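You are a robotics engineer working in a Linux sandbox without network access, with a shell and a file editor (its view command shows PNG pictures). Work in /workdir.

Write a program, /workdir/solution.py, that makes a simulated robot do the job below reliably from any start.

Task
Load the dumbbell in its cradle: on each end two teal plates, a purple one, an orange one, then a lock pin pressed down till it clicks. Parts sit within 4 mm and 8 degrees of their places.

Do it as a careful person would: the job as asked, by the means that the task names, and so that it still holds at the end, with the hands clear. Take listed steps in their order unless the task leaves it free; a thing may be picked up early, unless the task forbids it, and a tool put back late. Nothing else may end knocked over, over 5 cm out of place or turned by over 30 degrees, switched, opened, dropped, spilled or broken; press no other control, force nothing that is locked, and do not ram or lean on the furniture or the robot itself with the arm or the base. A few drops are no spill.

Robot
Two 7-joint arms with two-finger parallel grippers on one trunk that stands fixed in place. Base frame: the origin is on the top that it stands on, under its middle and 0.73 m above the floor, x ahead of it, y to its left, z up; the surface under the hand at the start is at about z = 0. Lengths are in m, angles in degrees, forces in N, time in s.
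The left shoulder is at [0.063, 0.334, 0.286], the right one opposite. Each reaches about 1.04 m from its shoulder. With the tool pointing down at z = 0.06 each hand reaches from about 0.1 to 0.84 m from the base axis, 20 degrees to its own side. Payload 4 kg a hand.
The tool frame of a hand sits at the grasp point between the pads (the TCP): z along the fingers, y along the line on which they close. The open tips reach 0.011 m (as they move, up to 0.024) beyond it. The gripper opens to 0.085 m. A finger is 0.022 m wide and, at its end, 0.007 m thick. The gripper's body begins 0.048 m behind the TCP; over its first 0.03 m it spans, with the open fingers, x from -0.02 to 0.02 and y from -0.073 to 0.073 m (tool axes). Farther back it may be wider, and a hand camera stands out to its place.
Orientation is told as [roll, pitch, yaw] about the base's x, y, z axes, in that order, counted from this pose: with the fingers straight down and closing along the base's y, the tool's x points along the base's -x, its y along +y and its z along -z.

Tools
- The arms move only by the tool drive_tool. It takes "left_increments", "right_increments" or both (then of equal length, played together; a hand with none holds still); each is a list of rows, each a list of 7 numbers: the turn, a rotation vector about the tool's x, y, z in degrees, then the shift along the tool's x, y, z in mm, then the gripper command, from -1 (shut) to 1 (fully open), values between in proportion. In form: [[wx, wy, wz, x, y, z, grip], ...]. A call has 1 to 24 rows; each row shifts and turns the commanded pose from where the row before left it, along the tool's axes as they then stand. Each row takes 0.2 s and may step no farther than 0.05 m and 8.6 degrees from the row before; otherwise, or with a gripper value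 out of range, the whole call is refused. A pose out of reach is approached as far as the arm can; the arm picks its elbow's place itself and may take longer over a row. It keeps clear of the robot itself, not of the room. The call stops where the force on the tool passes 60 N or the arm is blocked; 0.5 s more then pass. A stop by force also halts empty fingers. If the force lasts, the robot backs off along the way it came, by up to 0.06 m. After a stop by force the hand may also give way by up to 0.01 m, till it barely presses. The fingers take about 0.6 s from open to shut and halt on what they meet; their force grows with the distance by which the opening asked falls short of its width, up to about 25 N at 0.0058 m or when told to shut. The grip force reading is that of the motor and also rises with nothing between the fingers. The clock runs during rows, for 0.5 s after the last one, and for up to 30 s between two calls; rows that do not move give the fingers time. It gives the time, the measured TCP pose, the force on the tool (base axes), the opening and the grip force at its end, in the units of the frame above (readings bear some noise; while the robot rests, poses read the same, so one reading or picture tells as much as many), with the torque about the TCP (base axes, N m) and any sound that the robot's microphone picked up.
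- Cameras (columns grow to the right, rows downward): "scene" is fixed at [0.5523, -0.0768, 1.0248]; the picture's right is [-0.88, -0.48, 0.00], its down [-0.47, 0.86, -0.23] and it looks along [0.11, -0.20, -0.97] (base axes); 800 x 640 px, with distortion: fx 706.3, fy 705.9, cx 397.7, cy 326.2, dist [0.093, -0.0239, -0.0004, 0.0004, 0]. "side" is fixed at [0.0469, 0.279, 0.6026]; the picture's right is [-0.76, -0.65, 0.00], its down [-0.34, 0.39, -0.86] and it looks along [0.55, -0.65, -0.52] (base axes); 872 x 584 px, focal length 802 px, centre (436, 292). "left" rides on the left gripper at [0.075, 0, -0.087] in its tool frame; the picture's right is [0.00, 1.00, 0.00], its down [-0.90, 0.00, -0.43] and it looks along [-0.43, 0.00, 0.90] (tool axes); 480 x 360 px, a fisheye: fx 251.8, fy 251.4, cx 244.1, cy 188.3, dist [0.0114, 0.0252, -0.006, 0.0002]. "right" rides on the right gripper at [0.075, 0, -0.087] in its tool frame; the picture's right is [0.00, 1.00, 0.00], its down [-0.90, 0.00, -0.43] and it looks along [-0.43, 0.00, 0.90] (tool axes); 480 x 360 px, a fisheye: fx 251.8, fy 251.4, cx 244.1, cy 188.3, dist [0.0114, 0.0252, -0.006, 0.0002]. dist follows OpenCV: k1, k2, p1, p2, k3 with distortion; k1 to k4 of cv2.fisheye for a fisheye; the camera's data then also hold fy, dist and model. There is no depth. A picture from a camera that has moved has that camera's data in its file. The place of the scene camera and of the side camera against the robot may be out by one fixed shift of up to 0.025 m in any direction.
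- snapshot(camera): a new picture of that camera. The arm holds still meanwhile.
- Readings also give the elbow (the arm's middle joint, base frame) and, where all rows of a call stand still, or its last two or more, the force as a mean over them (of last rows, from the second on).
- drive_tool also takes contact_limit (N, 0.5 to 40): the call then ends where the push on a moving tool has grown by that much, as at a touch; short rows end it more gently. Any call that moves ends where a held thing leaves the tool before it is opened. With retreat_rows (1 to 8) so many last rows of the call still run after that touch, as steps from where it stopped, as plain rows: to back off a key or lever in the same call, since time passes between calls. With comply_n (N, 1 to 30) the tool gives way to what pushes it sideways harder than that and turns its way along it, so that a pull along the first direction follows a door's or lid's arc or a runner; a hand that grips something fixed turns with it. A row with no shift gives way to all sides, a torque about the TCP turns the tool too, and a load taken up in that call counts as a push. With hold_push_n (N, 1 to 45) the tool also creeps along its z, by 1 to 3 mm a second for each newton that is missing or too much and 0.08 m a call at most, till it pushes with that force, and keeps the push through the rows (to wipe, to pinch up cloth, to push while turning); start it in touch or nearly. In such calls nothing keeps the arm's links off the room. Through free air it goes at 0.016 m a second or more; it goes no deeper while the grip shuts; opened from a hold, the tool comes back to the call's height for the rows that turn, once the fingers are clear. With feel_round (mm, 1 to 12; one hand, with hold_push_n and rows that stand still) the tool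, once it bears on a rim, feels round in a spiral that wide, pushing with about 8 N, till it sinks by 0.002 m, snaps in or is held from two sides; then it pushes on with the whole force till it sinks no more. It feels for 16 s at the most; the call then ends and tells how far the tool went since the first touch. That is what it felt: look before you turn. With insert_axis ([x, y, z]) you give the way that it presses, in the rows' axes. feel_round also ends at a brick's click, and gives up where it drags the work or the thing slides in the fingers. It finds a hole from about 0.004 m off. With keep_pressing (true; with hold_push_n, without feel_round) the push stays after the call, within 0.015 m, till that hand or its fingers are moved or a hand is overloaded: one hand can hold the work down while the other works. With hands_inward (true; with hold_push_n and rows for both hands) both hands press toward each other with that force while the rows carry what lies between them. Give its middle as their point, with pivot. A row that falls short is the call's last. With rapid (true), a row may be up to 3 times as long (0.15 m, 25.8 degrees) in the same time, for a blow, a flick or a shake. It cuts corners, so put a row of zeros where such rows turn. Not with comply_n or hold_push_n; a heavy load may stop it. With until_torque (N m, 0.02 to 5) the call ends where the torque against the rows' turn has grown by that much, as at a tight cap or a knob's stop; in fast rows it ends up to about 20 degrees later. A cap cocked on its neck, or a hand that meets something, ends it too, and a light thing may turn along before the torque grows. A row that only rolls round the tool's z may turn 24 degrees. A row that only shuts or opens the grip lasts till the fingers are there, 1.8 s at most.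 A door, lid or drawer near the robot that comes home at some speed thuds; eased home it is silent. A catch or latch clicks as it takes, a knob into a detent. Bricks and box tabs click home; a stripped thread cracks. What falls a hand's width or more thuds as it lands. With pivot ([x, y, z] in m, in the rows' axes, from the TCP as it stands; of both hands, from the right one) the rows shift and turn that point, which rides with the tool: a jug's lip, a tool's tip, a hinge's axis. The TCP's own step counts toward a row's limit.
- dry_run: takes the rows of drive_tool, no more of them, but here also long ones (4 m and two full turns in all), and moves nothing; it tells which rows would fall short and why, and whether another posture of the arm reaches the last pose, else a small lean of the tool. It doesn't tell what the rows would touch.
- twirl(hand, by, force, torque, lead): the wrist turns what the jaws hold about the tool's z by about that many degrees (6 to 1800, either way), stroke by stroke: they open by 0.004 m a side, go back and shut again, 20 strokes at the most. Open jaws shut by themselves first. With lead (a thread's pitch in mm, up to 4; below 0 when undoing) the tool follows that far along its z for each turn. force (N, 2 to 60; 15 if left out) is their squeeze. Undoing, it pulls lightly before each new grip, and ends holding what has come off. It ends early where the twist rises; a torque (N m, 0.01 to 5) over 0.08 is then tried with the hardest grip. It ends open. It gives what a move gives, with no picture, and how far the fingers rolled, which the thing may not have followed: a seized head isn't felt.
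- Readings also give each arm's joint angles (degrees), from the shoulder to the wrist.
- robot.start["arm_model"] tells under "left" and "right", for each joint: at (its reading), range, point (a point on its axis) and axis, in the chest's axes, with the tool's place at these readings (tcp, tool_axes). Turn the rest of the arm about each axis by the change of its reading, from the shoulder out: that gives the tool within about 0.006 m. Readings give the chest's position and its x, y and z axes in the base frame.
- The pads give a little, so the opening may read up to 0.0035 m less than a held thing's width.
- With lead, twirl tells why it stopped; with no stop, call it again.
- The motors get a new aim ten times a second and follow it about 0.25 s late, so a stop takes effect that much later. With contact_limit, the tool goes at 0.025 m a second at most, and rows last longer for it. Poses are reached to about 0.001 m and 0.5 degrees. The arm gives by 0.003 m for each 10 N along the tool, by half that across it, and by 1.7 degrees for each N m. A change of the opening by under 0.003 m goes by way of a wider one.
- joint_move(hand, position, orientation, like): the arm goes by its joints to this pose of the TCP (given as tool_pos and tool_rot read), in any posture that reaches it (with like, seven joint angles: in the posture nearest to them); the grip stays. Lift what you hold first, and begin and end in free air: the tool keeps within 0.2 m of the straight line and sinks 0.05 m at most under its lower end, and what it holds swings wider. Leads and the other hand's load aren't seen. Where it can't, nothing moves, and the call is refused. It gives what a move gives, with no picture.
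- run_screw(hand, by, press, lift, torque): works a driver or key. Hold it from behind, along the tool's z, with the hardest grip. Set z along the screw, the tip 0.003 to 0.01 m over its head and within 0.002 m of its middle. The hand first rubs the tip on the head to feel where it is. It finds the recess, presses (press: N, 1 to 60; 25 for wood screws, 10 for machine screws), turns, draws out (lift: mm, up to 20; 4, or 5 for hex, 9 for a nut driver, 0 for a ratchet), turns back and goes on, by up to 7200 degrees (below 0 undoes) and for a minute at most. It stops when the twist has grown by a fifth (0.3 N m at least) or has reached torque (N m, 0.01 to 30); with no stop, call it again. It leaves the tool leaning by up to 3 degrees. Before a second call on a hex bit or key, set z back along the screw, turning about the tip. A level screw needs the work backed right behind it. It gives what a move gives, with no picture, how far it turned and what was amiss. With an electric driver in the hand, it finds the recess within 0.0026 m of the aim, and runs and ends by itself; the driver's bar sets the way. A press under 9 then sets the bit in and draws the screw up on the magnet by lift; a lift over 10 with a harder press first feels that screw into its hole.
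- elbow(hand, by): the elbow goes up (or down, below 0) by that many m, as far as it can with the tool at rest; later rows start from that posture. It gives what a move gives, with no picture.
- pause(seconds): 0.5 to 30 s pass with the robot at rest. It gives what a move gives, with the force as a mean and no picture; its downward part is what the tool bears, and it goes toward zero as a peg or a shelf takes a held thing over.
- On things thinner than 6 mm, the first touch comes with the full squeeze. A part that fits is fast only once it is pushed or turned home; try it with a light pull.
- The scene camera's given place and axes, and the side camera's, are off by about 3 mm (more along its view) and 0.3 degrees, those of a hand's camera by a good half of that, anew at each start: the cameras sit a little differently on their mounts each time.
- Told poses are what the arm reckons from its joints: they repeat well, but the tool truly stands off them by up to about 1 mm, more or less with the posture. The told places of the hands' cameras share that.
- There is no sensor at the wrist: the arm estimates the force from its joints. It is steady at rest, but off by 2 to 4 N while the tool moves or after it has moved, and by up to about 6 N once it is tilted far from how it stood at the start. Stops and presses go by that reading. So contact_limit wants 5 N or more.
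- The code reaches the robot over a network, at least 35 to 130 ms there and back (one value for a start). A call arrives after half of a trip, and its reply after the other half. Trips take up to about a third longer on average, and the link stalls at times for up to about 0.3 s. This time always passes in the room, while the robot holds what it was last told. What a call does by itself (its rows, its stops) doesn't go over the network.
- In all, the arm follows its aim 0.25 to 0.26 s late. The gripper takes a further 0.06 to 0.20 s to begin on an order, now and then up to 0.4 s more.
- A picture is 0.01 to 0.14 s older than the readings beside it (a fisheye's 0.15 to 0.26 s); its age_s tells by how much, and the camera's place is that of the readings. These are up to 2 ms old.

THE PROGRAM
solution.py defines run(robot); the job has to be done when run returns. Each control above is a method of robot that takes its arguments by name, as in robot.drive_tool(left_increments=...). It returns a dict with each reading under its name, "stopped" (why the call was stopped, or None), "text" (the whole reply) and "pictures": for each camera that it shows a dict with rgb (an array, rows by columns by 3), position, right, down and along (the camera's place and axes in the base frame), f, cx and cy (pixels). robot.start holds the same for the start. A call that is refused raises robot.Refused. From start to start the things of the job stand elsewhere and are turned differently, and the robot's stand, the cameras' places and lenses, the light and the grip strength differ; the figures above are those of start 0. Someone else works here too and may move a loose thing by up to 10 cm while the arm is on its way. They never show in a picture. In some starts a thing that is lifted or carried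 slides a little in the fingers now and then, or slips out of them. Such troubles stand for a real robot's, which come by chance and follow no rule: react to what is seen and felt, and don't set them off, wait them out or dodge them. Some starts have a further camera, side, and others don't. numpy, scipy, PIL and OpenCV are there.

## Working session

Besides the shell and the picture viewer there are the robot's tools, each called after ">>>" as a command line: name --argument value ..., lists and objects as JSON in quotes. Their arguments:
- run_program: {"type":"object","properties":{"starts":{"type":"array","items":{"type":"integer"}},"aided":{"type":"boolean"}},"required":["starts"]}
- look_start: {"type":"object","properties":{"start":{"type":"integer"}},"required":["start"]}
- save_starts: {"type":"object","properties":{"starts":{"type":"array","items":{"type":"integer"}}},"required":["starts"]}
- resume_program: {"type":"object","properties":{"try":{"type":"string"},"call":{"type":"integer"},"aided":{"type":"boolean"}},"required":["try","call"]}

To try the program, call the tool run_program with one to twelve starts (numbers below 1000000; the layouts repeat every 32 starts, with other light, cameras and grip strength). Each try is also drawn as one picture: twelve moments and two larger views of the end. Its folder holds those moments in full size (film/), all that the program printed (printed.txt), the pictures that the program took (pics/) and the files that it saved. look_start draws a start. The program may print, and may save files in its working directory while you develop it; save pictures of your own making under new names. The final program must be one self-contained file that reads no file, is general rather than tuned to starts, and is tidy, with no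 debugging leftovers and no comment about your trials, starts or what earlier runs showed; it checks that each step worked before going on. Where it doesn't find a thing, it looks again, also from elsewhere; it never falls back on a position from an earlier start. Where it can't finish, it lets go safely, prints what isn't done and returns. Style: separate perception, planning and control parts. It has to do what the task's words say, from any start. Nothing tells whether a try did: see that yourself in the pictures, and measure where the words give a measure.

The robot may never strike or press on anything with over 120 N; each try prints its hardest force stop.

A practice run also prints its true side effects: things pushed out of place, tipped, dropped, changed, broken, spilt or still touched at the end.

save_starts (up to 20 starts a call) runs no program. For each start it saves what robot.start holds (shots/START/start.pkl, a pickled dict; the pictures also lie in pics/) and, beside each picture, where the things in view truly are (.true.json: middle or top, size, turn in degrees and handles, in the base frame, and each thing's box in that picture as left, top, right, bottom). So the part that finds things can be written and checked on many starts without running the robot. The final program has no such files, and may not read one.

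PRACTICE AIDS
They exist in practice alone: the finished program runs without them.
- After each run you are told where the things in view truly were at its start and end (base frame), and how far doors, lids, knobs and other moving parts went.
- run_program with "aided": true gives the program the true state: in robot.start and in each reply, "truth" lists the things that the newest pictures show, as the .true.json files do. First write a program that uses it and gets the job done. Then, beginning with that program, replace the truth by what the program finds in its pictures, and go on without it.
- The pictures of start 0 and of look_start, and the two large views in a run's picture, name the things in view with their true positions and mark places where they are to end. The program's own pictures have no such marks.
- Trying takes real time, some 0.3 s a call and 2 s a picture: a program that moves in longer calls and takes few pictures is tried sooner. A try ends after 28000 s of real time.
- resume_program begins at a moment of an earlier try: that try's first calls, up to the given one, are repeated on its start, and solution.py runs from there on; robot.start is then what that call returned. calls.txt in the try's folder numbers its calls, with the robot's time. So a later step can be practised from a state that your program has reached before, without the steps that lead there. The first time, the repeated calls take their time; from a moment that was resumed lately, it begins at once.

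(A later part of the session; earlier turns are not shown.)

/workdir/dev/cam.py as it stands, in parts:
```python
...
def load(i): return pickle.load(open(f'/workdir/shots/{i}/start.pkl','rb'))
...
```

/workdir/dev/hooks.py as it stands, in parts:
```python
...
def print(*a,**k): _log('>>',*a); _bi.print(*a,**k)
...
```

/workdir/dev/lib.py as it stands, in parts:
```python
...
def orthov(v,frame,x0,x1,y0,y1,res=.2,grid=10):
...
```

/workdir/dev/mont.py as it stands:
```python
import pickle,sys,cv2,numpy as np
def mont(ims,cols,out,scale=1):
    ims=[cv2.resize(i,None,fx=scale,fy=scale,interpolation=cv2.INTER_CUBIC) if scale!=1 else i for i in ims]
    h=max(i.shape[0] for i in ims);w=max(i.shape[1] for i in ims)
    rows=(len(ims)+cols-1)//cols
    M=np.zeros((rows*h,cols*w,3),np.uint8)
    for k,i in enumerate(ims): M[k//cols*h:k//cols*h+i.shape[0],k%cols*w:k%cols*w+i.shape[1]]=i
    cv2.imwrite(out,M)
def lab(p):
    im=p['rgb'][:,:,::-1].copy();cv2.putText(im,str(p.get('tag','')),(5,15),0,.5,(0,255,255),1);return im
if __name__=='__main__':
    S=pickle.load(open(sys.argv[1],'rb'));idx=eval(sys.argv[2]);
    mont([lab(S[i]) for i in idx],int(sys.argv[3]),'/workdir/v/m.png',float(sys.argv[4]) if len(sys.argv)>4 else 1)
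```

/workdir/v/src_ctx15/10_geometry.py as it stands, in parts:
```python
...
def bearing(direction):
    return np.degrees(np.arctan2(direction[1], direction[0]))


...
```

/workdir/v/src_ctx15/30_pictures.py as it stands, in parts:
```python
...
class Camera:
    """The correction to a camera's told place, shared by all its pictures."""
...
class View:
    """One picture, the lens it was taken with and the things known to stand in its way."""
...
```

```bash
cd /workdir && awk '/STEP Transfer orange \[738/{p=1} p' runs/027_start139/log.txt | grep -v "^ *File\|^  *\^\|^    [a-z~].*(" | head -50 | cut -c1-330
```

```text
STEP Transfer orange [738.4, -262.2, 21.9] -> bench y167 l45|y302 l41 short 0 cost 8.0 cpu 63
  [373] drive 22  t 693.2 [685.4, -243.9, 133.9] [5.3, 44.9, 169.0] F [0.7, -0.1, 1.2] gap 70.4 0.0 q [48, 46, 43, 107, -9, 0, -29] 
  [374] elbow 0 {'hand': 'right', 'by': 0.2} t 698.2 [696.1, -233.9, 138.1] [3.0, 46.9, 169.0] F [1.3, 0.3, 0.9] gap 70.4 0.0 q [40, 42, 29, 107, -65, -9, 31] 
  [375] drive 5  t 699.8 [684.3, -243.5, 90.2] [5.4, 44.9, 169.2] F [1.3, 0.5, 1.8] gap 70.4 0.1 q [31, 45, 16, 108, -67, -18, 35] 
  [376] shot 83 right
    confirm orange True a0.60/77 moved [1.1, -0.9, 0.0] 0.3deg err [0.5, -2.1, -1.1] tilt 180
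  [377] drive 15 {'contact_limit': 10} t 703.7 [734.2, -260.9, 40.0] [5.7, 45.1, 169.3] F [0.6, -0.2, 1.1] gap 70.4 0.1 q [25, 54, 14, 99, -61, -18, 31] 
    feel short -1.4
  [378] drive 1  t 705.2 [734.2, -260.5, 40.8] [5.7, 45.1, 169.3] F [-0.8, 1.3, 2.1] gap 56.1 40.6 q [25, 54, 14, 99, -61, -18, 31] 
  [379] drive 6  t 707.5 [734.2, -260.9, 70.9] [5.6, 45.1, 169.2] F [1.3, 0.7, 0.8] gap 0.0 30.0 q [28, 51, 18, 99, -68, -14, 38] stopped in row 6 (right hand): the held thing left the tool; the commanded pose is now the measured one 
>> Setback: the right arm was stopped: stopped in row 6 (right hand): the held thing left the tool; the commanded pose is now the measured one.
  [380] drive 1  t 708.5 [734.3, -260.9, 71.0] [5.6, 45.2, 169.2] F [1.6, 0.6, 0.7] gap 8.1 0.1 q [28, 51, 18, 99, -68, -14, 38] 
  [381] drive 7  t 710.6 [693.8, -246.9, 113.6] [5.6, 45.2, 169.2] F [0.7, 0.5, 1.5] gap 8.1 0.0 q [35, 44, 22, 106, -76, -13, 43] 
  [382] drive 4  t 712.4 [693.4, -246.1, 214.8] [5.6, 45.1, 169.2] F [2.1, -0.2, 0.7] gap 8.1 0.0 q [25, 32, 8, 101, -113, -24, 89] 
  [383] drive 19  t 716.8 [367.7, -345.4, 214.9] [-0.1, 3.6, 64.9] F [1.2, 0.9, 0.8] gap 85.3 0.1 q [-4, 8, -5, 117, -175, -57, 61] 
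  [384] drive 4  t 718.3 [368.0, -345.2, 214.7] [0.0, 3.7, 65.1] F [1.4, 1.3, 0.4] gap 85.3 0.0 q [-4, 8, -5, 117, -175, -57, 61] 
  [385] shot 84 right
  [386] drive 8  t 720.7 [667.6, -345.7, 214.3] [0.2, 3.7, 65.0] F [-0.5, 0.7, -1.3] gap 85.3 0.0 q [-10, 49, -26, 52, -158, -85, 54] 
  [387] drive 4  t 722.1 [667.4, -345.5, 214.7] [0.0, 3.7, 65.1] F [0.8, 1.3, -0.1] gap 85.3 0.1 q [-11, 49, -28, 52, -156, -85, 53] 
  [388] shot 85 right
  [389] drive 13  t 725.5 [549.2, -320.5, 214.2] [-0.2, 13.6, 154.8] F [0.4, 0.7, 1.4] gap 85.3 0.1 q [-30, 31, -53, 98, -140, -57, 117] 
  [390] elbow 0 {'hand': 'right', 'by': 0.2} t 727.6 [549.1, -320.0, 214.6] [-0.3, 13.5, 154.6] F [0.9, 1.2, -0.4] gap 85.3 0.1 q [-7, 23, -17, 99, -162, -49, 136] 
  [391] drive 4  t 729.0 [548.6, -319.8, 191.0] [-0.3, 13.5, 154.6] F [1.2, -0.4, -0.5] gap 85.3 0.1 q [-7, 25, -17, 101, -160, -45, 134] 
  [392] shot 86 right
  [393] drive 1  t 730.0 [549.0, -320.2, 200.1] [-0.3, 13.5, 154.6] F [1.9, 0.5, -0.8] gap 85.3 0.0 q [-7, 24, -17, 100, -160, -47, 134] 
  [394] drive 14  t 733.6 [686.0, -246.2, 199.5] [0.1, 8.7, -140.4] F [0.1, 0.0, 0.9] gap 85.3 0.1 q [-18, 81, -115, 61, -85, -108, 176] 
>> Setback: the right arm fell short by 62 mm and 25 degrees.
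  [395] drive 1  t 734.5 [686.0, -246.0, 200.1] [0.2, 8.7, -140.4] F [0.3, -0.3, -0.1] gap 85.3 0.1 q [-18, 81, -115, 61, -85, -108, 175] 
  [396] drive 8  t 735.5 [684.7, -248.2, 211.2] [0.2, 8.7, -140.9] F [-0.2, 0.3, -0.2] gap 85.3 0.0 q [-17, 80, -117, 60, -84, -110, 175] 
>> Setback: the right arm fell short by 48 mm and 1 degrees.
  [397] drive 1  t 736.4 [684.7, -248.2, 211.0] [0.2, 8.6, -140.9] F [0.5, 0.0, 0.4] gap 85.3 0.0 q [-17, 80, -117, 60, -84, -110, 175] 
  [398] drive 7  t 737.4 [681.7, -251.4, 224.6] [-0.3, 8.5, -141.5] F [1.4, 1.1, -1.3] gap 85.3 0.1 q [-17, 80, -120, 59, -82, -112, 176] 
>> Setback: the right arm fell short by 46 mm and 1 degrees.
  [399] drive 4  t 738.2 [682.1, -253.8, 232.9] [-0.2, 8.5, -142.0] F [-0.1, 0.5, -0.1] gap 85.3 0.0 q [-17, 79, -119, 58, -84, -112, 176] 
>> Setback: the hand could not be lifted clear.
  [400] elbow 0 {'hand': 'right', 'by': 0.2} t 739.5 [682.1, -253.5, 233.2] [-0.2, 8.5, -142.0] F [1.0, 0.9, -0.9] gap 85.3 0.0 q [-18, 76, -113, 58, -90, -108, 176] 
  [401] drive 18  t 743.7 [439.5, -399.6, 232.8] [0.0, 3.4, 90.0] F [1.5, 1.6, -0.8] gap 85.3 0.0 q [-58, 49, -94, 102, -128, -87, 46] 
  [402] elbow 0 {'hand': 'right', 'by': 0.2} t 746.7 [439.8, -399.2, 232.9] [0.1, 3.3, 90.2] F [-0.1, 1.0, -0.8] gap 85.3 0.1 q [-31, 18, -30, 103, -166, -62, 86] 
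  [403] drive 4  t 748.1 [439.0, -398.7, 214.5] [0.1, 3.3, 90.2] F [-0.3, 1.4, -0.8] gap 85.3 0.1 q [-31, 19, -30, 105, -165, -59, 85] 
  [404] shot 87 right
  [405] drive 8  t 750.9 [740.2, -399.7, 213.3] [0.0, 3.4, 89.7] F [-0.4, 0.5, -0.6] gap 85.3 0.1 q [-9, 63, -26, 21, -153, -98, 89] 
  [406] elbow 0 {'hand': 'right', 'by': 0.2} t 752.4 [740.3, -400.1, 214.0] [-0.1, 3.4, 89.7] F [1.2, 0.8, -1.0] gap 85.3 0.1 q [-7, 62, -14, 22, -164, -97, 92] 
  [407] drive 4  t 753.8 [740.2, -400.1, 213.7] [-0.1, 3.4, 89.7] F [1.8, 0.4, -0.5] gap 85.3 0.0 q [-7, 62, -14, 22, -164, -97, 92] 
  [408] shot 88 right
  [409] drive 14  t 757.4 [599.1, -366.1, 214.4] [0.4, 13.4, 180.0] F [1.3, 1.0, -1.3] gap 85.3 0.0 q [-34, 36, -50, 90, -145, -56, 156] 
  [410] elbow 0 {'hand': 'right', 'by': 0.2} t 759.2 [599.6, -366.1, 214.4] [0.2, 13.4, 179.8] F [0.7, 1.0, 0.4] gap 85.3 0.1 q [-21, 29, -26, 90, -164, -50, 170] 
  [411] drive 4  t 760.7 [599.6, -365.8, 191.4] [0.2, 13.4, 179.8] F [1.3, -0.5, -1.2] gap 85.3 0.1 q [-22, 31, -27, 92, -161, -47, 168] 
  [412] shot 89 right
Traceback (most recent call last):
```

```bash
cd /workdir && for s in 26 6 12; do echo == $s; n=$(grep -n "FAIL the teal plate is not where" runs/027_start$s/log.txt | head -1 | cut -d: -f1); m=$(head -$n runs/027_start$s/log.txt | grep -n "STEP Upend" | tail -1 | cut -d: -f1); sed -n "$m,${n}p" runs/027_start$s/log.txt | sed -n '5,24p' | cut -c1-200; done
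```

```text
== 26
    confirm teal True a1.00/129 moved [0.8, -0.2, 0.0] 0.0deg err [0.8, -0.2, 0.0] tilt 180
  [222] drive 15 {'contact_limit': 10} t 418.9 [248.5, -324.7, 30.7] [-0.3, -44.8, 150.1] F [2.4, 0.7, 0.9] gap 43.9 0.1 q [-31, 53, -22, 117, 4, 56, -23] 
    feel short -0.4
  [223] drive 1  t 420.4 [248.0, -324.2, 31.2] [-0.2, -45.1, 150.4] F [-1.3, 1.3, 4.5] gap 33.6 26.1 q [-31, 53, -22, 117, 4, 56, -23] 
  [224] drive 24  t 425.8 [162.9, -405.5, 71.8] [-45.0, 24.8, -96.4] F [0.2, 0.5, -2.2] gap 33.6 26.0 q [-69, 65, -56, 121, 34, 77, 75] 
  [225] drive 5  t 427.4 [165.2, -419.0, 67.1] [-44.6, 35.1, -89.8] F [-0.2, -1.3, -4.1] gap 33.6 25.6 q [-71, 71, -58, 116, 35, 84, 86] 
  [226] shot 45 right
    confirm teal True a0.96/170 moved [0.7, 1.3, 1.4] 6.1deg err [1.3, -0.4, 0.7] tilt 96
  [227] drive 6  t 429.3 [168.4, -424.5, 62.8] [-48.8, 40.1, -92.4] F [-1.9, 0.2, -2.6] gap 33.6 26.0 q [-71, 75, -56, 112, 34, 88, 90] 
  [228] drive 1  t 430.3 [168.4, -424.6, 62.9] [-48.8, 40.1, -92.4] F [0.5, 0.7, 0.4] gap 43.2 0.1 q [-71, 75, -56, 112, 34, 88, 90] 
  [229] drive 7  t 432.2 [212.4, -451.7, 93.7] [-48.8, 40.1, -92.4] F [-0.6, -0.8, -1.0] gap 43.2 0.2 q [-68, 72, -58, 102, 30, 97, 94] heard: thud {'heard': 'thud'}
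  [230] shot 46 right
    confirm teal False a0.00/136 moved [0.0, 0.0, 0.0] 0.0deg err [-103.3, -186.1, -9.7] tilt 90
  [231] drive 1  t 433.3 [212.5, -451.7, 93.7] [-48.8, 40.1, -92.4] F [-0.5, -0.8, 0.0] gap 50.4 0.1 q [-68, 72, -58, 102, 30, 97, 94] 
  [232] drive 8  t 435.5 [256.3, -478.6, 123.7] [-48.8, 40.1, -92.4] F [0.2, -0.9, -0.8] gap 49.9 0.1 q [-66, 71, -60, 91, 28, 106, 96] 
  [233] drive 5  t 437.1 [256.5, -478.7, 270.9] [-48.5, 40.0, -92.1] F [-0.7, 0.2, 0.3] gap 49.9 0.0 q [-65, 53, -58, 87, 14, 118, 103] 
  [234] elbow 0 {'hand': 'right', 'by': 0.2} t 439.4 [256.8, -478.9, 270.1] [-48.6, 40.0, -92.2] F [0.3, 0.3, -1.1] gap 49.9 0.0 q [-42, 39, -13, 88, 5, 113, 134] 
  [235] drive 20  t 444.0 [187.2, -384.8, 269.3] [-0.1, 15.8, -160.0] F [-0.9, 0.7, -0.4] gap 85.2 0.0 q [-52, -29, 4, 135, -14, 71, 80] 
  [236] drive 4  t 445.4 [187.2, -384.9, 269.2] [-0.2, 15.7, -159.8] F [0.2, 1.0, 1.5] gap 85.2 0.1 q [-52, -29, 4, 135, -14, 71, 80] 
  [237] shot 47 right
== 6
    confirm teal True a1.00/128 moved [-0.1, 0.2, 0.0] 0.0deg err [-0.1, 0.2, 0.0] tilt 180
  [309] drive 15 {'contact_limit': 10} t 579.4 [280.9, -473.0, 29.4] [0.1, -45.2, 134.8] F [2.3, 1.6, -0.5] gap 44.8 0.1 q [-20, 58, 29, 100, -23, 76, 18] 
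    feel short -0.4
  [310] drive 1  t 580.9 [280.9, -472.5, 29.7] [0.5, -45.3, 134.8] F [1.2, 2.6, 0.4] gap 33.9 21.2 q [-20, 58, 29, 100, -23, 76, 18] 
  [311] drive 24  t 586.2 [162.0, -496.1, 68.0] [-44.7, 35.6, -164.8] F [0.7, 2.4, 2.0] gap 33.6 20.5 q [-84, 51, 1, 114, -18, 70, 131] 
  [312] shot 63 right
    confirm teal True a0.98/167 moved [1.4, -0.5, 1.2] 8.0deg err [0.4, -0.6, 1.9] tilt 97
  [313] drive 7  t 588.3 [156.4, -502.2, 64.6] [-49.6, 41.4, -167.8] F [-1.9, 1.6, 4.2] gap 33.6 20.4 q [-88, 56, 0, 109, -17, 75, 134] 
  [314] drive 1  t 590.2 [156.3, -502.2, 64.5] [-49.6, 41.5, -167.8] F [-0.1, 1.9, -3.4] gap 44.5 0.0 q [-88, 56, 0, 109, -17, 75, 134] 
  [315] drive 7  t 592.2 [141.3, -552.3, 91.4] [-49.3, 41.0, -167.6] F [-0.7, 3.5, -1.7] gap 44.5 0.0 q [-89, 55, 1, 100, -15, 85, 132] heard: thud, thud, thud, thud {'heard': 'thud, thud, thud, thud'
  [316] shot 64 right
    confirm teal False a0.00/137 moved [0.0, 0.0, 0.0] 0.0deg err [-106.3, -170.8, -9.7] tilt 90
  [317] drive 1  t 593.2 [141.3, -552.3, 91.3] [-49.3, 41.0, -167.6] F [-0.4, 3.3, -1.5] gap 51.2 0.0 q [-89, 55, 1, 100, -15, 85, 132] 
  [318] drive 8  t 595.4 [125.9, -601.8, 120.6] [-49.3, 41.0, -167.6] F [-1.0, 1.9, -2.0] gap 51.2 0.0 q [-91, 55, 1, 89, -14, 96, 131] 
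  [319] drive 4  t 596.8 [126.3, -602.4, 231.3] [-49.3, 41.0, -167.6] F [0.9, 1.8, -1.7] gap 51.2 0.0 q [-90, 44, 2, 87, -15, 108, 128] 
  [320] drive 9  t 599.2 [198.6, -493.0, 230.1] [0.0, 15.7, -160.1] F [-1.0, 0.1, 0.4] gap 85.1 0.1 q [-77, -8, -3, 132, -19, 59, 104] 
  [321] drive 4  t 600.6 [198.8, -492.9, 230.1] [-0.1, 15.6, -160.0] F [-1.0, -0.1, -0.1] gap 85.1 0.0 q [-77, -8, -3, 132, -19, 59, 104] 
  [322] shot 65 right
LOCATED [744.0, -362.0, -724.0] 180
TRIAL dip 6.0 Upend FAIL the teal plate is not where it should be flat
== 12
  [195] shot 40 right
    confirm teal False a0.00/129 moved [0.0, 0.0, 0.0] 0.0deg err [1.0, -56.0, 0.0] tilt 0
  [196] drive 1  t 348.1 [346.5, -431.7, 80.6] [0.1, -45.1, 135.1] F [1.6, 2.9, -2.8] gap 57.2 0.1 q [-35, 51, -7, 93, -6, 80, -14] 
  [197] drive 7  t 350.1 [376.9, -461.8, 122.9] [0.1, -45.1, 135.1] F [1.1, 2.0, -2.2] gap 57.2 0.1 q [-35, 50, -7, 83, -6, 91, -14] 
  [198] drive 3  t 351.2 [376.9, -461.9, 191.7] [0.1, -45.0, 135.1] F [0.1, 3.2, -4.7] gap 57.2 0.0 q [-35, 44, -7, 80, -7, 99, -15] 
  [199] drive 15  t 354.8 [326.9, -370.4, 191.1] [-0.1, 15.6, -159.8] F [0.7, -0.7, 0.3] gap 85.1 0.2 q [-49, -3, -27, 136, -20, 37, 58] 
  [200] drive 4  t 356.1 [327.2, -370.5, 191.2] [-0.2, 15.6, -159.9] F [0.5, -0.4, 0.4] gap 85.1 0.0 q [-49, -3, -27, 136, -20, 37, 58] 
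  [201] shot 41 right
LOCATED [324.0, -315.0, 6.0] 0
TRIAL dip 4.8 Upend FAIL the teal plate is not where it should be flat
```

View /workdir/start0/pics/000_scene.png

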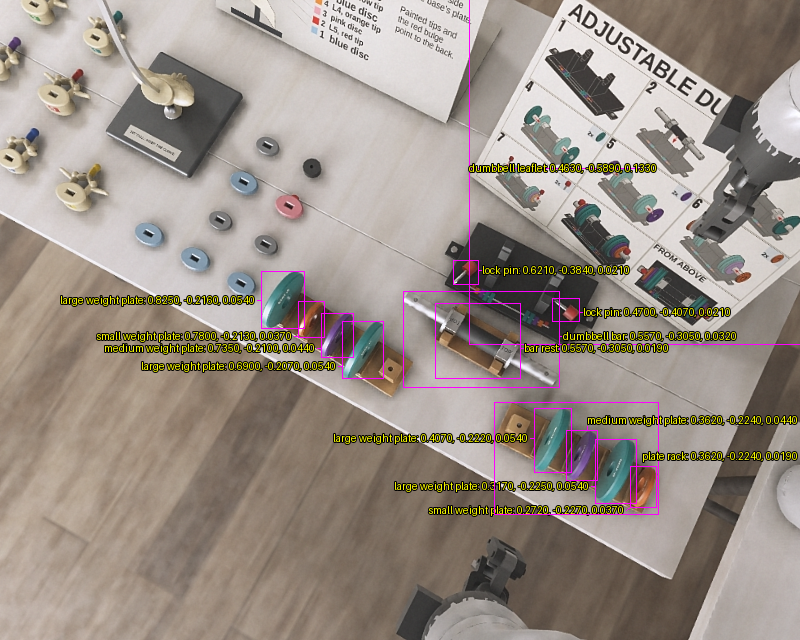

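```bash
cd /workdir && grep -h "STEP Upend" -A14 runs/027_start{1,26,12,13,16,6}/log.txt | grep "confirm teal True" | grep -v "tilt 180\|tilt 0$" | sed 's/.*moved//' | head -50; grep -h "LOCATED" runs/027_start{1,26,12,13,16,6}/log.txt | awk '{print $2}' | tr -d '[,' | sort -n | head -8 | tr '\n' ' '
```

```text
 [0.6, -0.6, 1.9] 4.9deg err [-0.1, 0.1, 2.3] tilt 85
 [0.8, -0.1, 1.8] 6.8deg err [-0.1, 0.2, 2.2] tilt 83
 [0.3, -0.7, 1.8] 6.7deg err [0.4, 0.9, 2.3] tilt 96
 [0.3, 0.4, 1.6] 3.5deg err [-0.5, 0.0, 1.8] tilt 87
 [-0.3, -2.2, 0.8] 24.4deg err [-0.2, 0.5, 1.8] tilt 108
 [0.2, -1.2, 1.9] 2.4deg err [-0.0, 0.2, 1.8] tilt 93
 [1.1, 0.4, 1.4] 6.1deg err [0.7, 0.6, 1.7] tilt 84
 [0.5, -0.4, 1.9] 10.3deg err [-0.1, 1.0, 2.6] tilt 99
 [0.2, 0.6, 1.9] 6.3deg err [-0.3, 0.2, 2.4] tilt 95
 [0.9, -0.1, 1.0] 4.2deg err [0.3, 0.3, 1.0] tilt 86
 [-0.0, 0.4, 1.1] 5.9deg err [0.2, 0.9, 1.8] tilt 83
 [1.2, 1.0, 1.0] 4.0deg err [0.8, -0.5, 0.8] tilt 87
 [0.3, -0.2, 1.3] 4.5deg err [0.2, 0.5, 1.4] tilt 94
 [0.1, -0.8, 0.9] 8.5deg err [0.5, 0.5, 1.5] tilt 97
 [0.7, 1.3, 1.4] 6.1deg err [1.3, -0.4, 0.7] tilt 96
 [-0.1, 0.1, 1.1] 4.6deg err [-0.3, -0.2, 1.7] tilt 86
 [0.4, -1.3, 0.9] 10.3deg err [0.1, -0.0, 1.2] tilt 99
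 [-0.2, -1.0, 1.6] 4.1deg err [0.1, -0.3, 1.9] tilt 87
 [0.3, -0.1, 1.3] 3.1deg err [-0.1, 0.2, 1.6] tilt 93
 [0.3, 1.9, 1.4] 4.0deg err [0.6, 0.3, 1.4] tilt 86
 [0.9, 0.3, 1.4] 4.8deg err [0.4, 0.1, 1.2] tilt 94
 [0.6, 0.2, 2.3] 3.1deg err [-0.4, 0.4, 2.0] tilt 93
 [1.2, -0.5, 1.1] 4.9deg err [0.2, -0.2, 1.2] tilt 95
 [0.1, -0.8, 1.1] 3.4deg err [0.8, -0.8, 1.6] tilt 86
 [0.8, 0.1, 2.0] 3.3deg err [0.3, 0.0, 1.9] tilt 93
 [0.5, 0.7, 1.6] 5.6deg err [-0.8, 1.4, 1.8] tilt 85
 [0.5, 1.7, 0.8] 8.0deg err [0.8, 0.2, 1.7] tilt 97
 [0.5, 0.6, 2.2] 1.6deg err [-0.7, 0.6, 1.8] tilt 88
 [0.8, 1.2, 1.3] 8.8deg err [0.2, 0.5, 1.5] tilt 97
 [0.4, -0.4, 1.6] 5.7deg err [-0.9, 0.9, 2.0] tilt 84
 [1.4, 0.3, 1.4] 5.1deg err [0.3, 0.4, 1.5] tilt 94
 [0.2, 1.1, 1.7] 3.1deg err [-0.3, 0.3, 1.8] tilt 87
 [0.7, 1.2, 1.9] 5.2deg err [-0.9, 0.5, 2.0] tilt 95
 [0.1, -1.3, 2.1] 7.1deg err [0.3, -0.4, 1.5] tilt 83
 [-0.6, -1.3, 1.8] 5.0deg err [0.5, -0.3, 2.1] tilt 85
 [-0.0, 0.2, 0.9] 10.7deg err [-0.4, 0.3, 2.1] tilt 99
 [0.7, 1.0, 1.6] 3.1deg err [-0.2, 0.3, 1.6] tilt 87
 [0.4, -0.7, 1.4] 6.7deg err [-0.6, 0.0, 1.8] tilt 96
 [1.0, -2.6, 1.8] 9.7deg err [0.3, 0.3, 1.7] tilt 81
 [-0.2, -0.5, 1.5] 6.9deg err [0.6, -0.1, 2.2] tilt 96
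 [0.8, 0.4, 1.8] 2.6deg err [-0.0, 0.7, 1.3] tilt 87
 [0.4, -1.8, 1.9] 2.3deg err [0.2, -0.1, 1.6] tilt 87
 [1.3, -0.7, 1.6] 3.4deg err [-0.2, 0.7, 1.2] tilt 93
 [-0.0, -1.3, 1.4] 4.4deg err [0.4, -0.3, 1.7] tilt 95
 [1.5, 0.6, 1.8] 3.4deg err [0.7, 1.1, 1.6] tilt 87
 [1.5, 0.7, 2.3] 5.1deg err [0.2, 0.6, 2.0] tilt 95
 [1.7, 0.2, 1.7] 3.7deg err [0.8, -0.2, 1.3] tilt 87
 [1.4, -0.5, 1.2] 8.0deg err [0.4, -0.6, 1.9] tilt 97
123.0 226.0 227.0 236.0 249.0 256.0 261.0 261.0 
```

```bash
cd /workdir && for s in 26 16 19; do echo == $s; n=$(grep -n "fell short" runs/027_start$s/log.txt | head -1 | cut -d: -f1); head -$n runs/027_start$s/log.txt | grep "STEP\|TRIAL" | tail -2 | cut -c1-150; sed -n "$((n-4)),${n}p" runs/027_start$s/log.txt | cut -c1-200; done; cat > dev/t_edge.py <<'E'
exec(open('/workdir/dev/lib.py').read())
R=pickle.load(open('/workdir/v/truth_scenes.pkl','rb'))
ims=[]
for s in (0,1,3,6,13,16):
    v=View(load(s)['pictures']['scene'],Camera());c=[f for k,f in R[s][0] if k=='cradle'][0]
    ims.append(orthov(v,c,-450,450,-150,350,res=1.5,grid=50));print(s,c[:3,3].round(3),bearing(c[:3,0]).round(1))
cv2.imwrite('/workdir/v/edges.png',np.vstack([np.hstack(ims[i:i+2]) for i in (0,2,4)]))
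E
python3 dev/t_edge.py
```

```text
== 26
STEP Poke teal [297.8, -356.9, 44.5]  cpu 25
STEP Upend teal [286.0, -400.0, 6.0]  cpu 25
    confirm teal True a1.00/169 moved [-0.0, 0.4, 1.1] 5.9deg err [0.2, 0.9, 1.8] tilt 83
  [82] drive 7  t 159.4 [250.7, -306.1, 72.1] [45.1, 35.3, 104.5] F [2.1, -15.6, 33.8] gap 33.1 25.8 q [49, 55, 30, 112, -3, 70, -106] 
  [83] drive 1  t 160.6 [250.8, -306.0, 72.7] [45.0, 35.8, 104.3] F [2.9, -12.5, 37.5] gap 40.1 0.1 q [49, 55, 30, 112, -3, 70, -107] 
  [84] drive 7  t 162.5 [286.9, -264.8, 91.6] [48.9, 40.6, 107.3] F [1.8, -2.0, 4.0] gap 40.1 0.0 q [52, 58, 31, 99, -3, 84, -110] 
>> Setback: the right arm fell short by 17 mm and 6 degrees.
== 16
TRIAL dip 3.5 Upend FAIL the right arm was stopped: stopped in row 13 (right hand): the held thing left the tool; t flat
STEP Upend teal [305.0, -416.0, 6.0]  cpu 25
    confirm teal True a0.99/173 moved [0.1, -1.3, 2.1] 7.1deg err [0.3, -0.4, 1.5] tilt 83
  [83] drive 7  t 157.9 [251.1, -336.7, 70.8] [46.1, 35.9, 89.2] F [4.4, -10.7, 26.6] gap 33.6 26.4 q [53, 71, 62, 111, -25, 81, -78] 
  [84] drive 1  t 159.0 [250.9, -336.4, 71.4] [46.1, 36.3, 89.1] F [5.8, -8.9, 32.4] gap 41.2 0.0 q [53, 71, 62, 111, -25, 81, -79] 
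  [85] drive 8  t 161.2 [291.9, -307.3, 91.9] [49.7, 40.4, 93.0] F [-0.3, -1.8, 1.5] gap 41.2 0.0 q [55, 73, 62, 99, -22, 93, -84] 
>> Setback: the right arm fell short by 14 mm and 6 degrees.
== 19
TRIAL dip 6.0 Upend FAIL the right arm was stopped: stopped in row 9 (right hand): the held thing left the tool; th flat
STEP Upend teal [324.0, -395.0, 6.0]  cpu 26
  [70] drive 1  t 135.5 [326.2, -424.2, 31.9] [0.3, -44.9, 164.9] F [0.3, -2.8, 0.5] gap 34.0 33.1 q [-7, 56, 17, 96, -9, 75, 13] 
  [71] drive 24  t 140.9 [287.3, -311.2, 75.7] [40.4, 32.0, 100.5] F [1.2, -17.8, 20.4] gap 33.6 32.8 q [56, 60, 51, 110, -16, 73, -86] 
  [72] drive 1  t 141.8 [287.1, -311.3, 76.2] [40.4, 32.6, 100.4] F [1.2, -17.3, 26.4] gap 40.4 0.1 q [56, 60, 51, 109, -15, 73, -86] 
  [73] drive 7  t 143.8 [320.9, -270.8, 101.3] [44.5, 35.5, 104.7] F [-0.4, -1.0, -1.9] gap 40.4 0.1 q [58, 62, 51, 97, -13, 86, -90] 
>> Setback: the right arm fell short by 16 mm and 5 degrees.
0 [ 0.54  -0.415  0.   ] -0.0
1 [ 0.54  -0.465  0.   ] -0.0
3 [ 0.54  -0.415  0.   ] 0.0
6 [ 0.54  -0.515  0.   ] -0.0
13 [ 0.54  -0.416  0.   ] -0.0
16 [ 0.541 -0.415  0.   ] -0.0
```

View /workdir/v/edges.png

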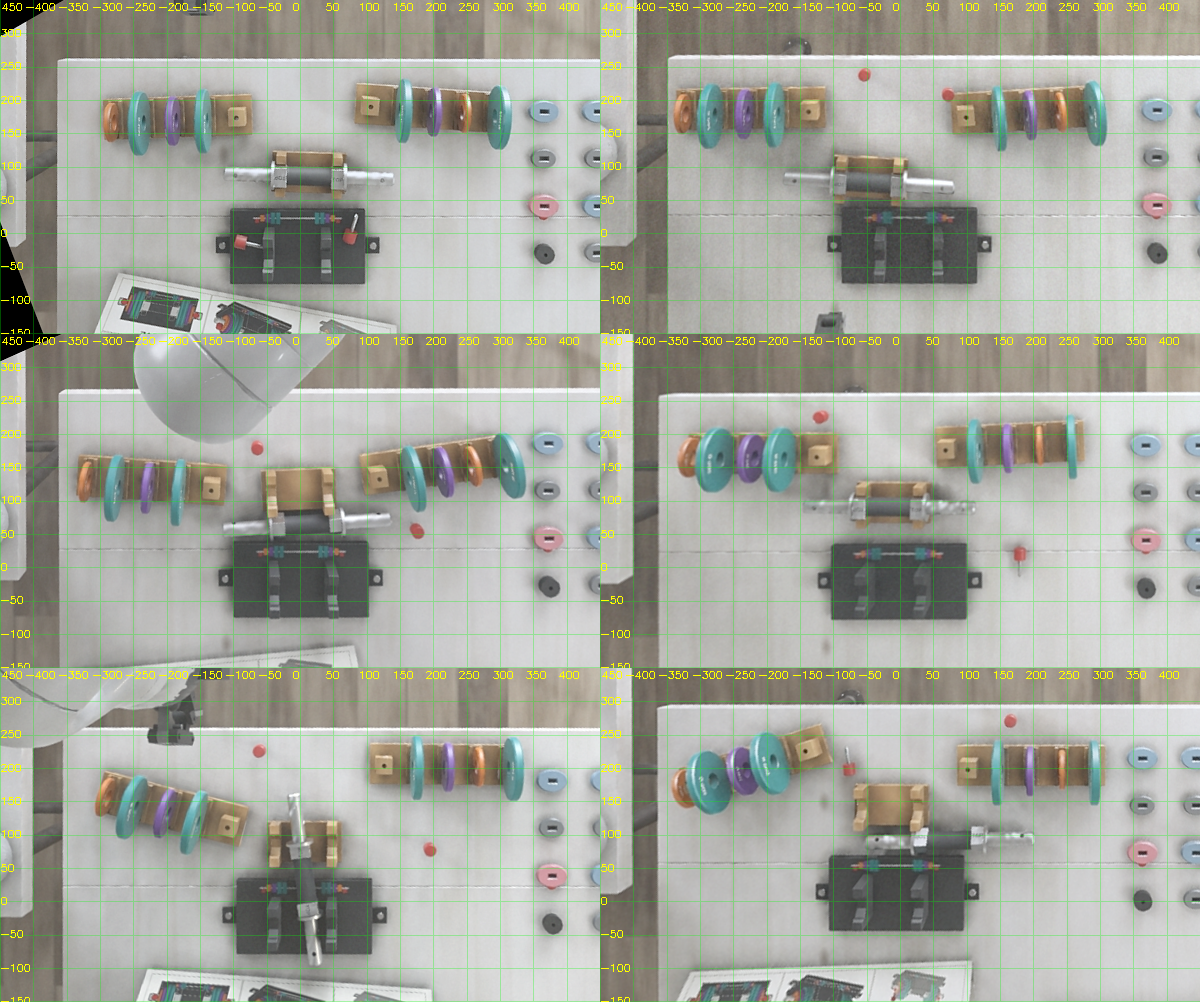

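```bash
cd /workdir && wc -l src/*.py && cat src/00_head.py src/50_reach.py
```

```text
    13 src/00_head.py
   251 src/10_geometry.py
   156 src/20_shapes.py
   269 src/30_pictures.py
   170 src/40_search.py
   357 src/45_scene.py
    89 src/47_dumbbell.py
    93 src/50_reach.py
   253 src/52_grasps.py
   294 src/54_planner.py
   238 src/56_agenda.py
   118 src/60_arm.py
   248 src/70_skills.py
   118 src/80_job.py
  2667 total
"""Loads the adjustable dumbbell: the bar into its cradle, four plates on each end, two lock pins."""

import contextlib
import dataclasses
import functools
import itertools
from collections import namedtuple

import cv2
import numpy as np
from scipy import linalg, ndimage
from scipy.spatial import ConvexHull
from scipy.spatial.transform import Rotation
# ======================================================================================
# Planning, part 1: what the arm can reach
# ======================================================================================

DOWN = np.diag([-1.0, 1.0, -1.0])
FULL_OPENING = 0.085
CAMERA_PLACE = np.array([0.075, 0.0, -0.087])
CAMERA_SIGHT = unit([-0.43, 0.0, 0.90])


def downward(yaw, lean=(0, 0, 0)):
    """Tool axes: fingers down at this yaw, then leant by a rotation vector (degrees)."""
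    return Rotation.from_rotvec(lean, degrees=True).as_matrix() @ turn(Z, yaw) @ DOWN


def lean_of(tool):
    return angle_between(-Z, tool[..., :3, 2])


def viewpoint(target, axes, distance):
    """The tool pose from which the hand's camera has the target in the middle of its picture."""
    return pose(target - axes @ (CAMERA_PLACE + distance * CAMERA_SIGHT), axes)


class Reach:
    """The arm as a shoulder, an elbow that is up and a wrist."""

    def __init__(self, start, hand):
        model = start["arm_model"][hand]
        chest = pose(start["chest position"], np.array(start["chest axes"]).T)
        joints = apply(chest, model["point"])
        self.shoulder = np.r_[joints[0, :2], joints[1, 2]]
        self.upper = np.linalg.norm(joints[3] - joints[1])
        self.fore = np.linalg.norm(joints[5] - joints[3])
        self.hand = np.linalg.norm(apply(chest, model["tcp"]) - joints[5])
        self.limits = np.abs(model["range"]).max(1)
        self.longest = self.upper + self.fore - 9 * MM

    def span(self, tool):
        """From the shoulder to the wrist."""
        return tool[..., :3, 3] - self.hand * tool[..., :3, 2] - self.shoulder

    def effort(self, tools):
        """How awkward each pose is: about 0 with the fingers down at middle range, infinite out of reach."""
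        span = self.span(tools)
        length, outward = np.linalg.norm(span, axis=-1, keepdims=True), unit(span)
        cosine = np.clip((self.upper ** 2 + length ** 2 - self.fore ** 2) / (2 * self.upper * length), -1, 1)
        upper = self.upper * (cosine * outward + np.sqrt(1 - cosine ** 2) * unit(Z - outward[..., 2:] * outward))
        fore, fingers, length = span - upper, tools[..., :3, 2], length[..., 0]
        roll = np.maximum(*(angle_between(np.cross(a, b), tools[..., :3, 1]) for a, b in ((fingers, fore), (span, Z))))
        allowed = ((length < self.longest) & (angle_between(upper, fore) < self.limits[3] - 8)
                   & (angle_between(fore, fingers) < self.limits[5] - 4) & (roll < self.limits[6] - 30))
        effort = ((lean_of(tools) / 25) ** 2 + (np.maximum(length - self.longest + 0.04, 0) / 0.02) ** 2
                  + np.maximum(0.35 - length, 0) / 0.03 + (roll / 130) ** 8 - 0.2 * tools[..., 1, 0])
        return np.where(allowed, effort, np.inf)

    def allows(self, tools):
        return np.isfinite(self.effort(np.asarray(tools))).all()

    def within(self, tool, most=40):
        """The pose, leant as little as it takes to bring it into reach."""
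        if self.allows(tool):
            return tool
        span = self.span(tool)
        way = np.sign(np.linalg.norm(span) - 0.7 * self.longest)
        leant = np.array([turned(tool, np.cross(span, Z), way * lean) for lean in range(most + 1)])
        return leant[np.isfinite(self.effort(leant)).argmax()]

    def backed(self, tool, distance):
        """The pose drawn back along the fingers."""
        return self.within(shifted(tool, -distance * tool[:3, 2]))

    def _lean_and_yaw(self, tool):
        """The inverse of `downward`, with the yaw counted within the last joint's range."""
        lean = unit(np.cross(-Z, tool[:3, 2])) * lean_of(tool)
        level = Rotation.from_rotvec(-lean, degrees=True).as_matrix() @ tool[:3, :3] @ DOWN
        middle = bearing(self.span(tool)) + 180
        return lean, middle + wrapped(bearing(level[:, 0]) - middle)

    def path(self, waypoints, step, swing=8.0):
        """Poses along straight lines, close enough to be rows; the wrist never rolls past its end."""
        poses = []
        for start, end in zip(waypoints, waypoints[1:]):
            (lean0, yaw0), (lean1, yaw1) = self._lean_and_yaw(start), self._lean_and_yaw(end)
            if abs(wrapped(yaw1 - yaw0)) < 20:
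                yaw1 = yaw0 + wrapped(yaw1 - yaw0)
            shift = end[:3, 3] - start[:3, 3]
            angle = abs(yaw1 - yaw0) + np.linalg.norm(lean1 - lean0)
            count = int(np.ceil(max(np.linalg.norm(shift) / step, angle / swing, 1e-9)))
            poses += [pose(start[:3, 3] + share * shift,
                           downward(yaw0 + share * (yaw1 - yaw0), lean0 + share * (lean1 - lean0)))
                      for share in np.arange(1, count + 1) / count]
        return poses
```

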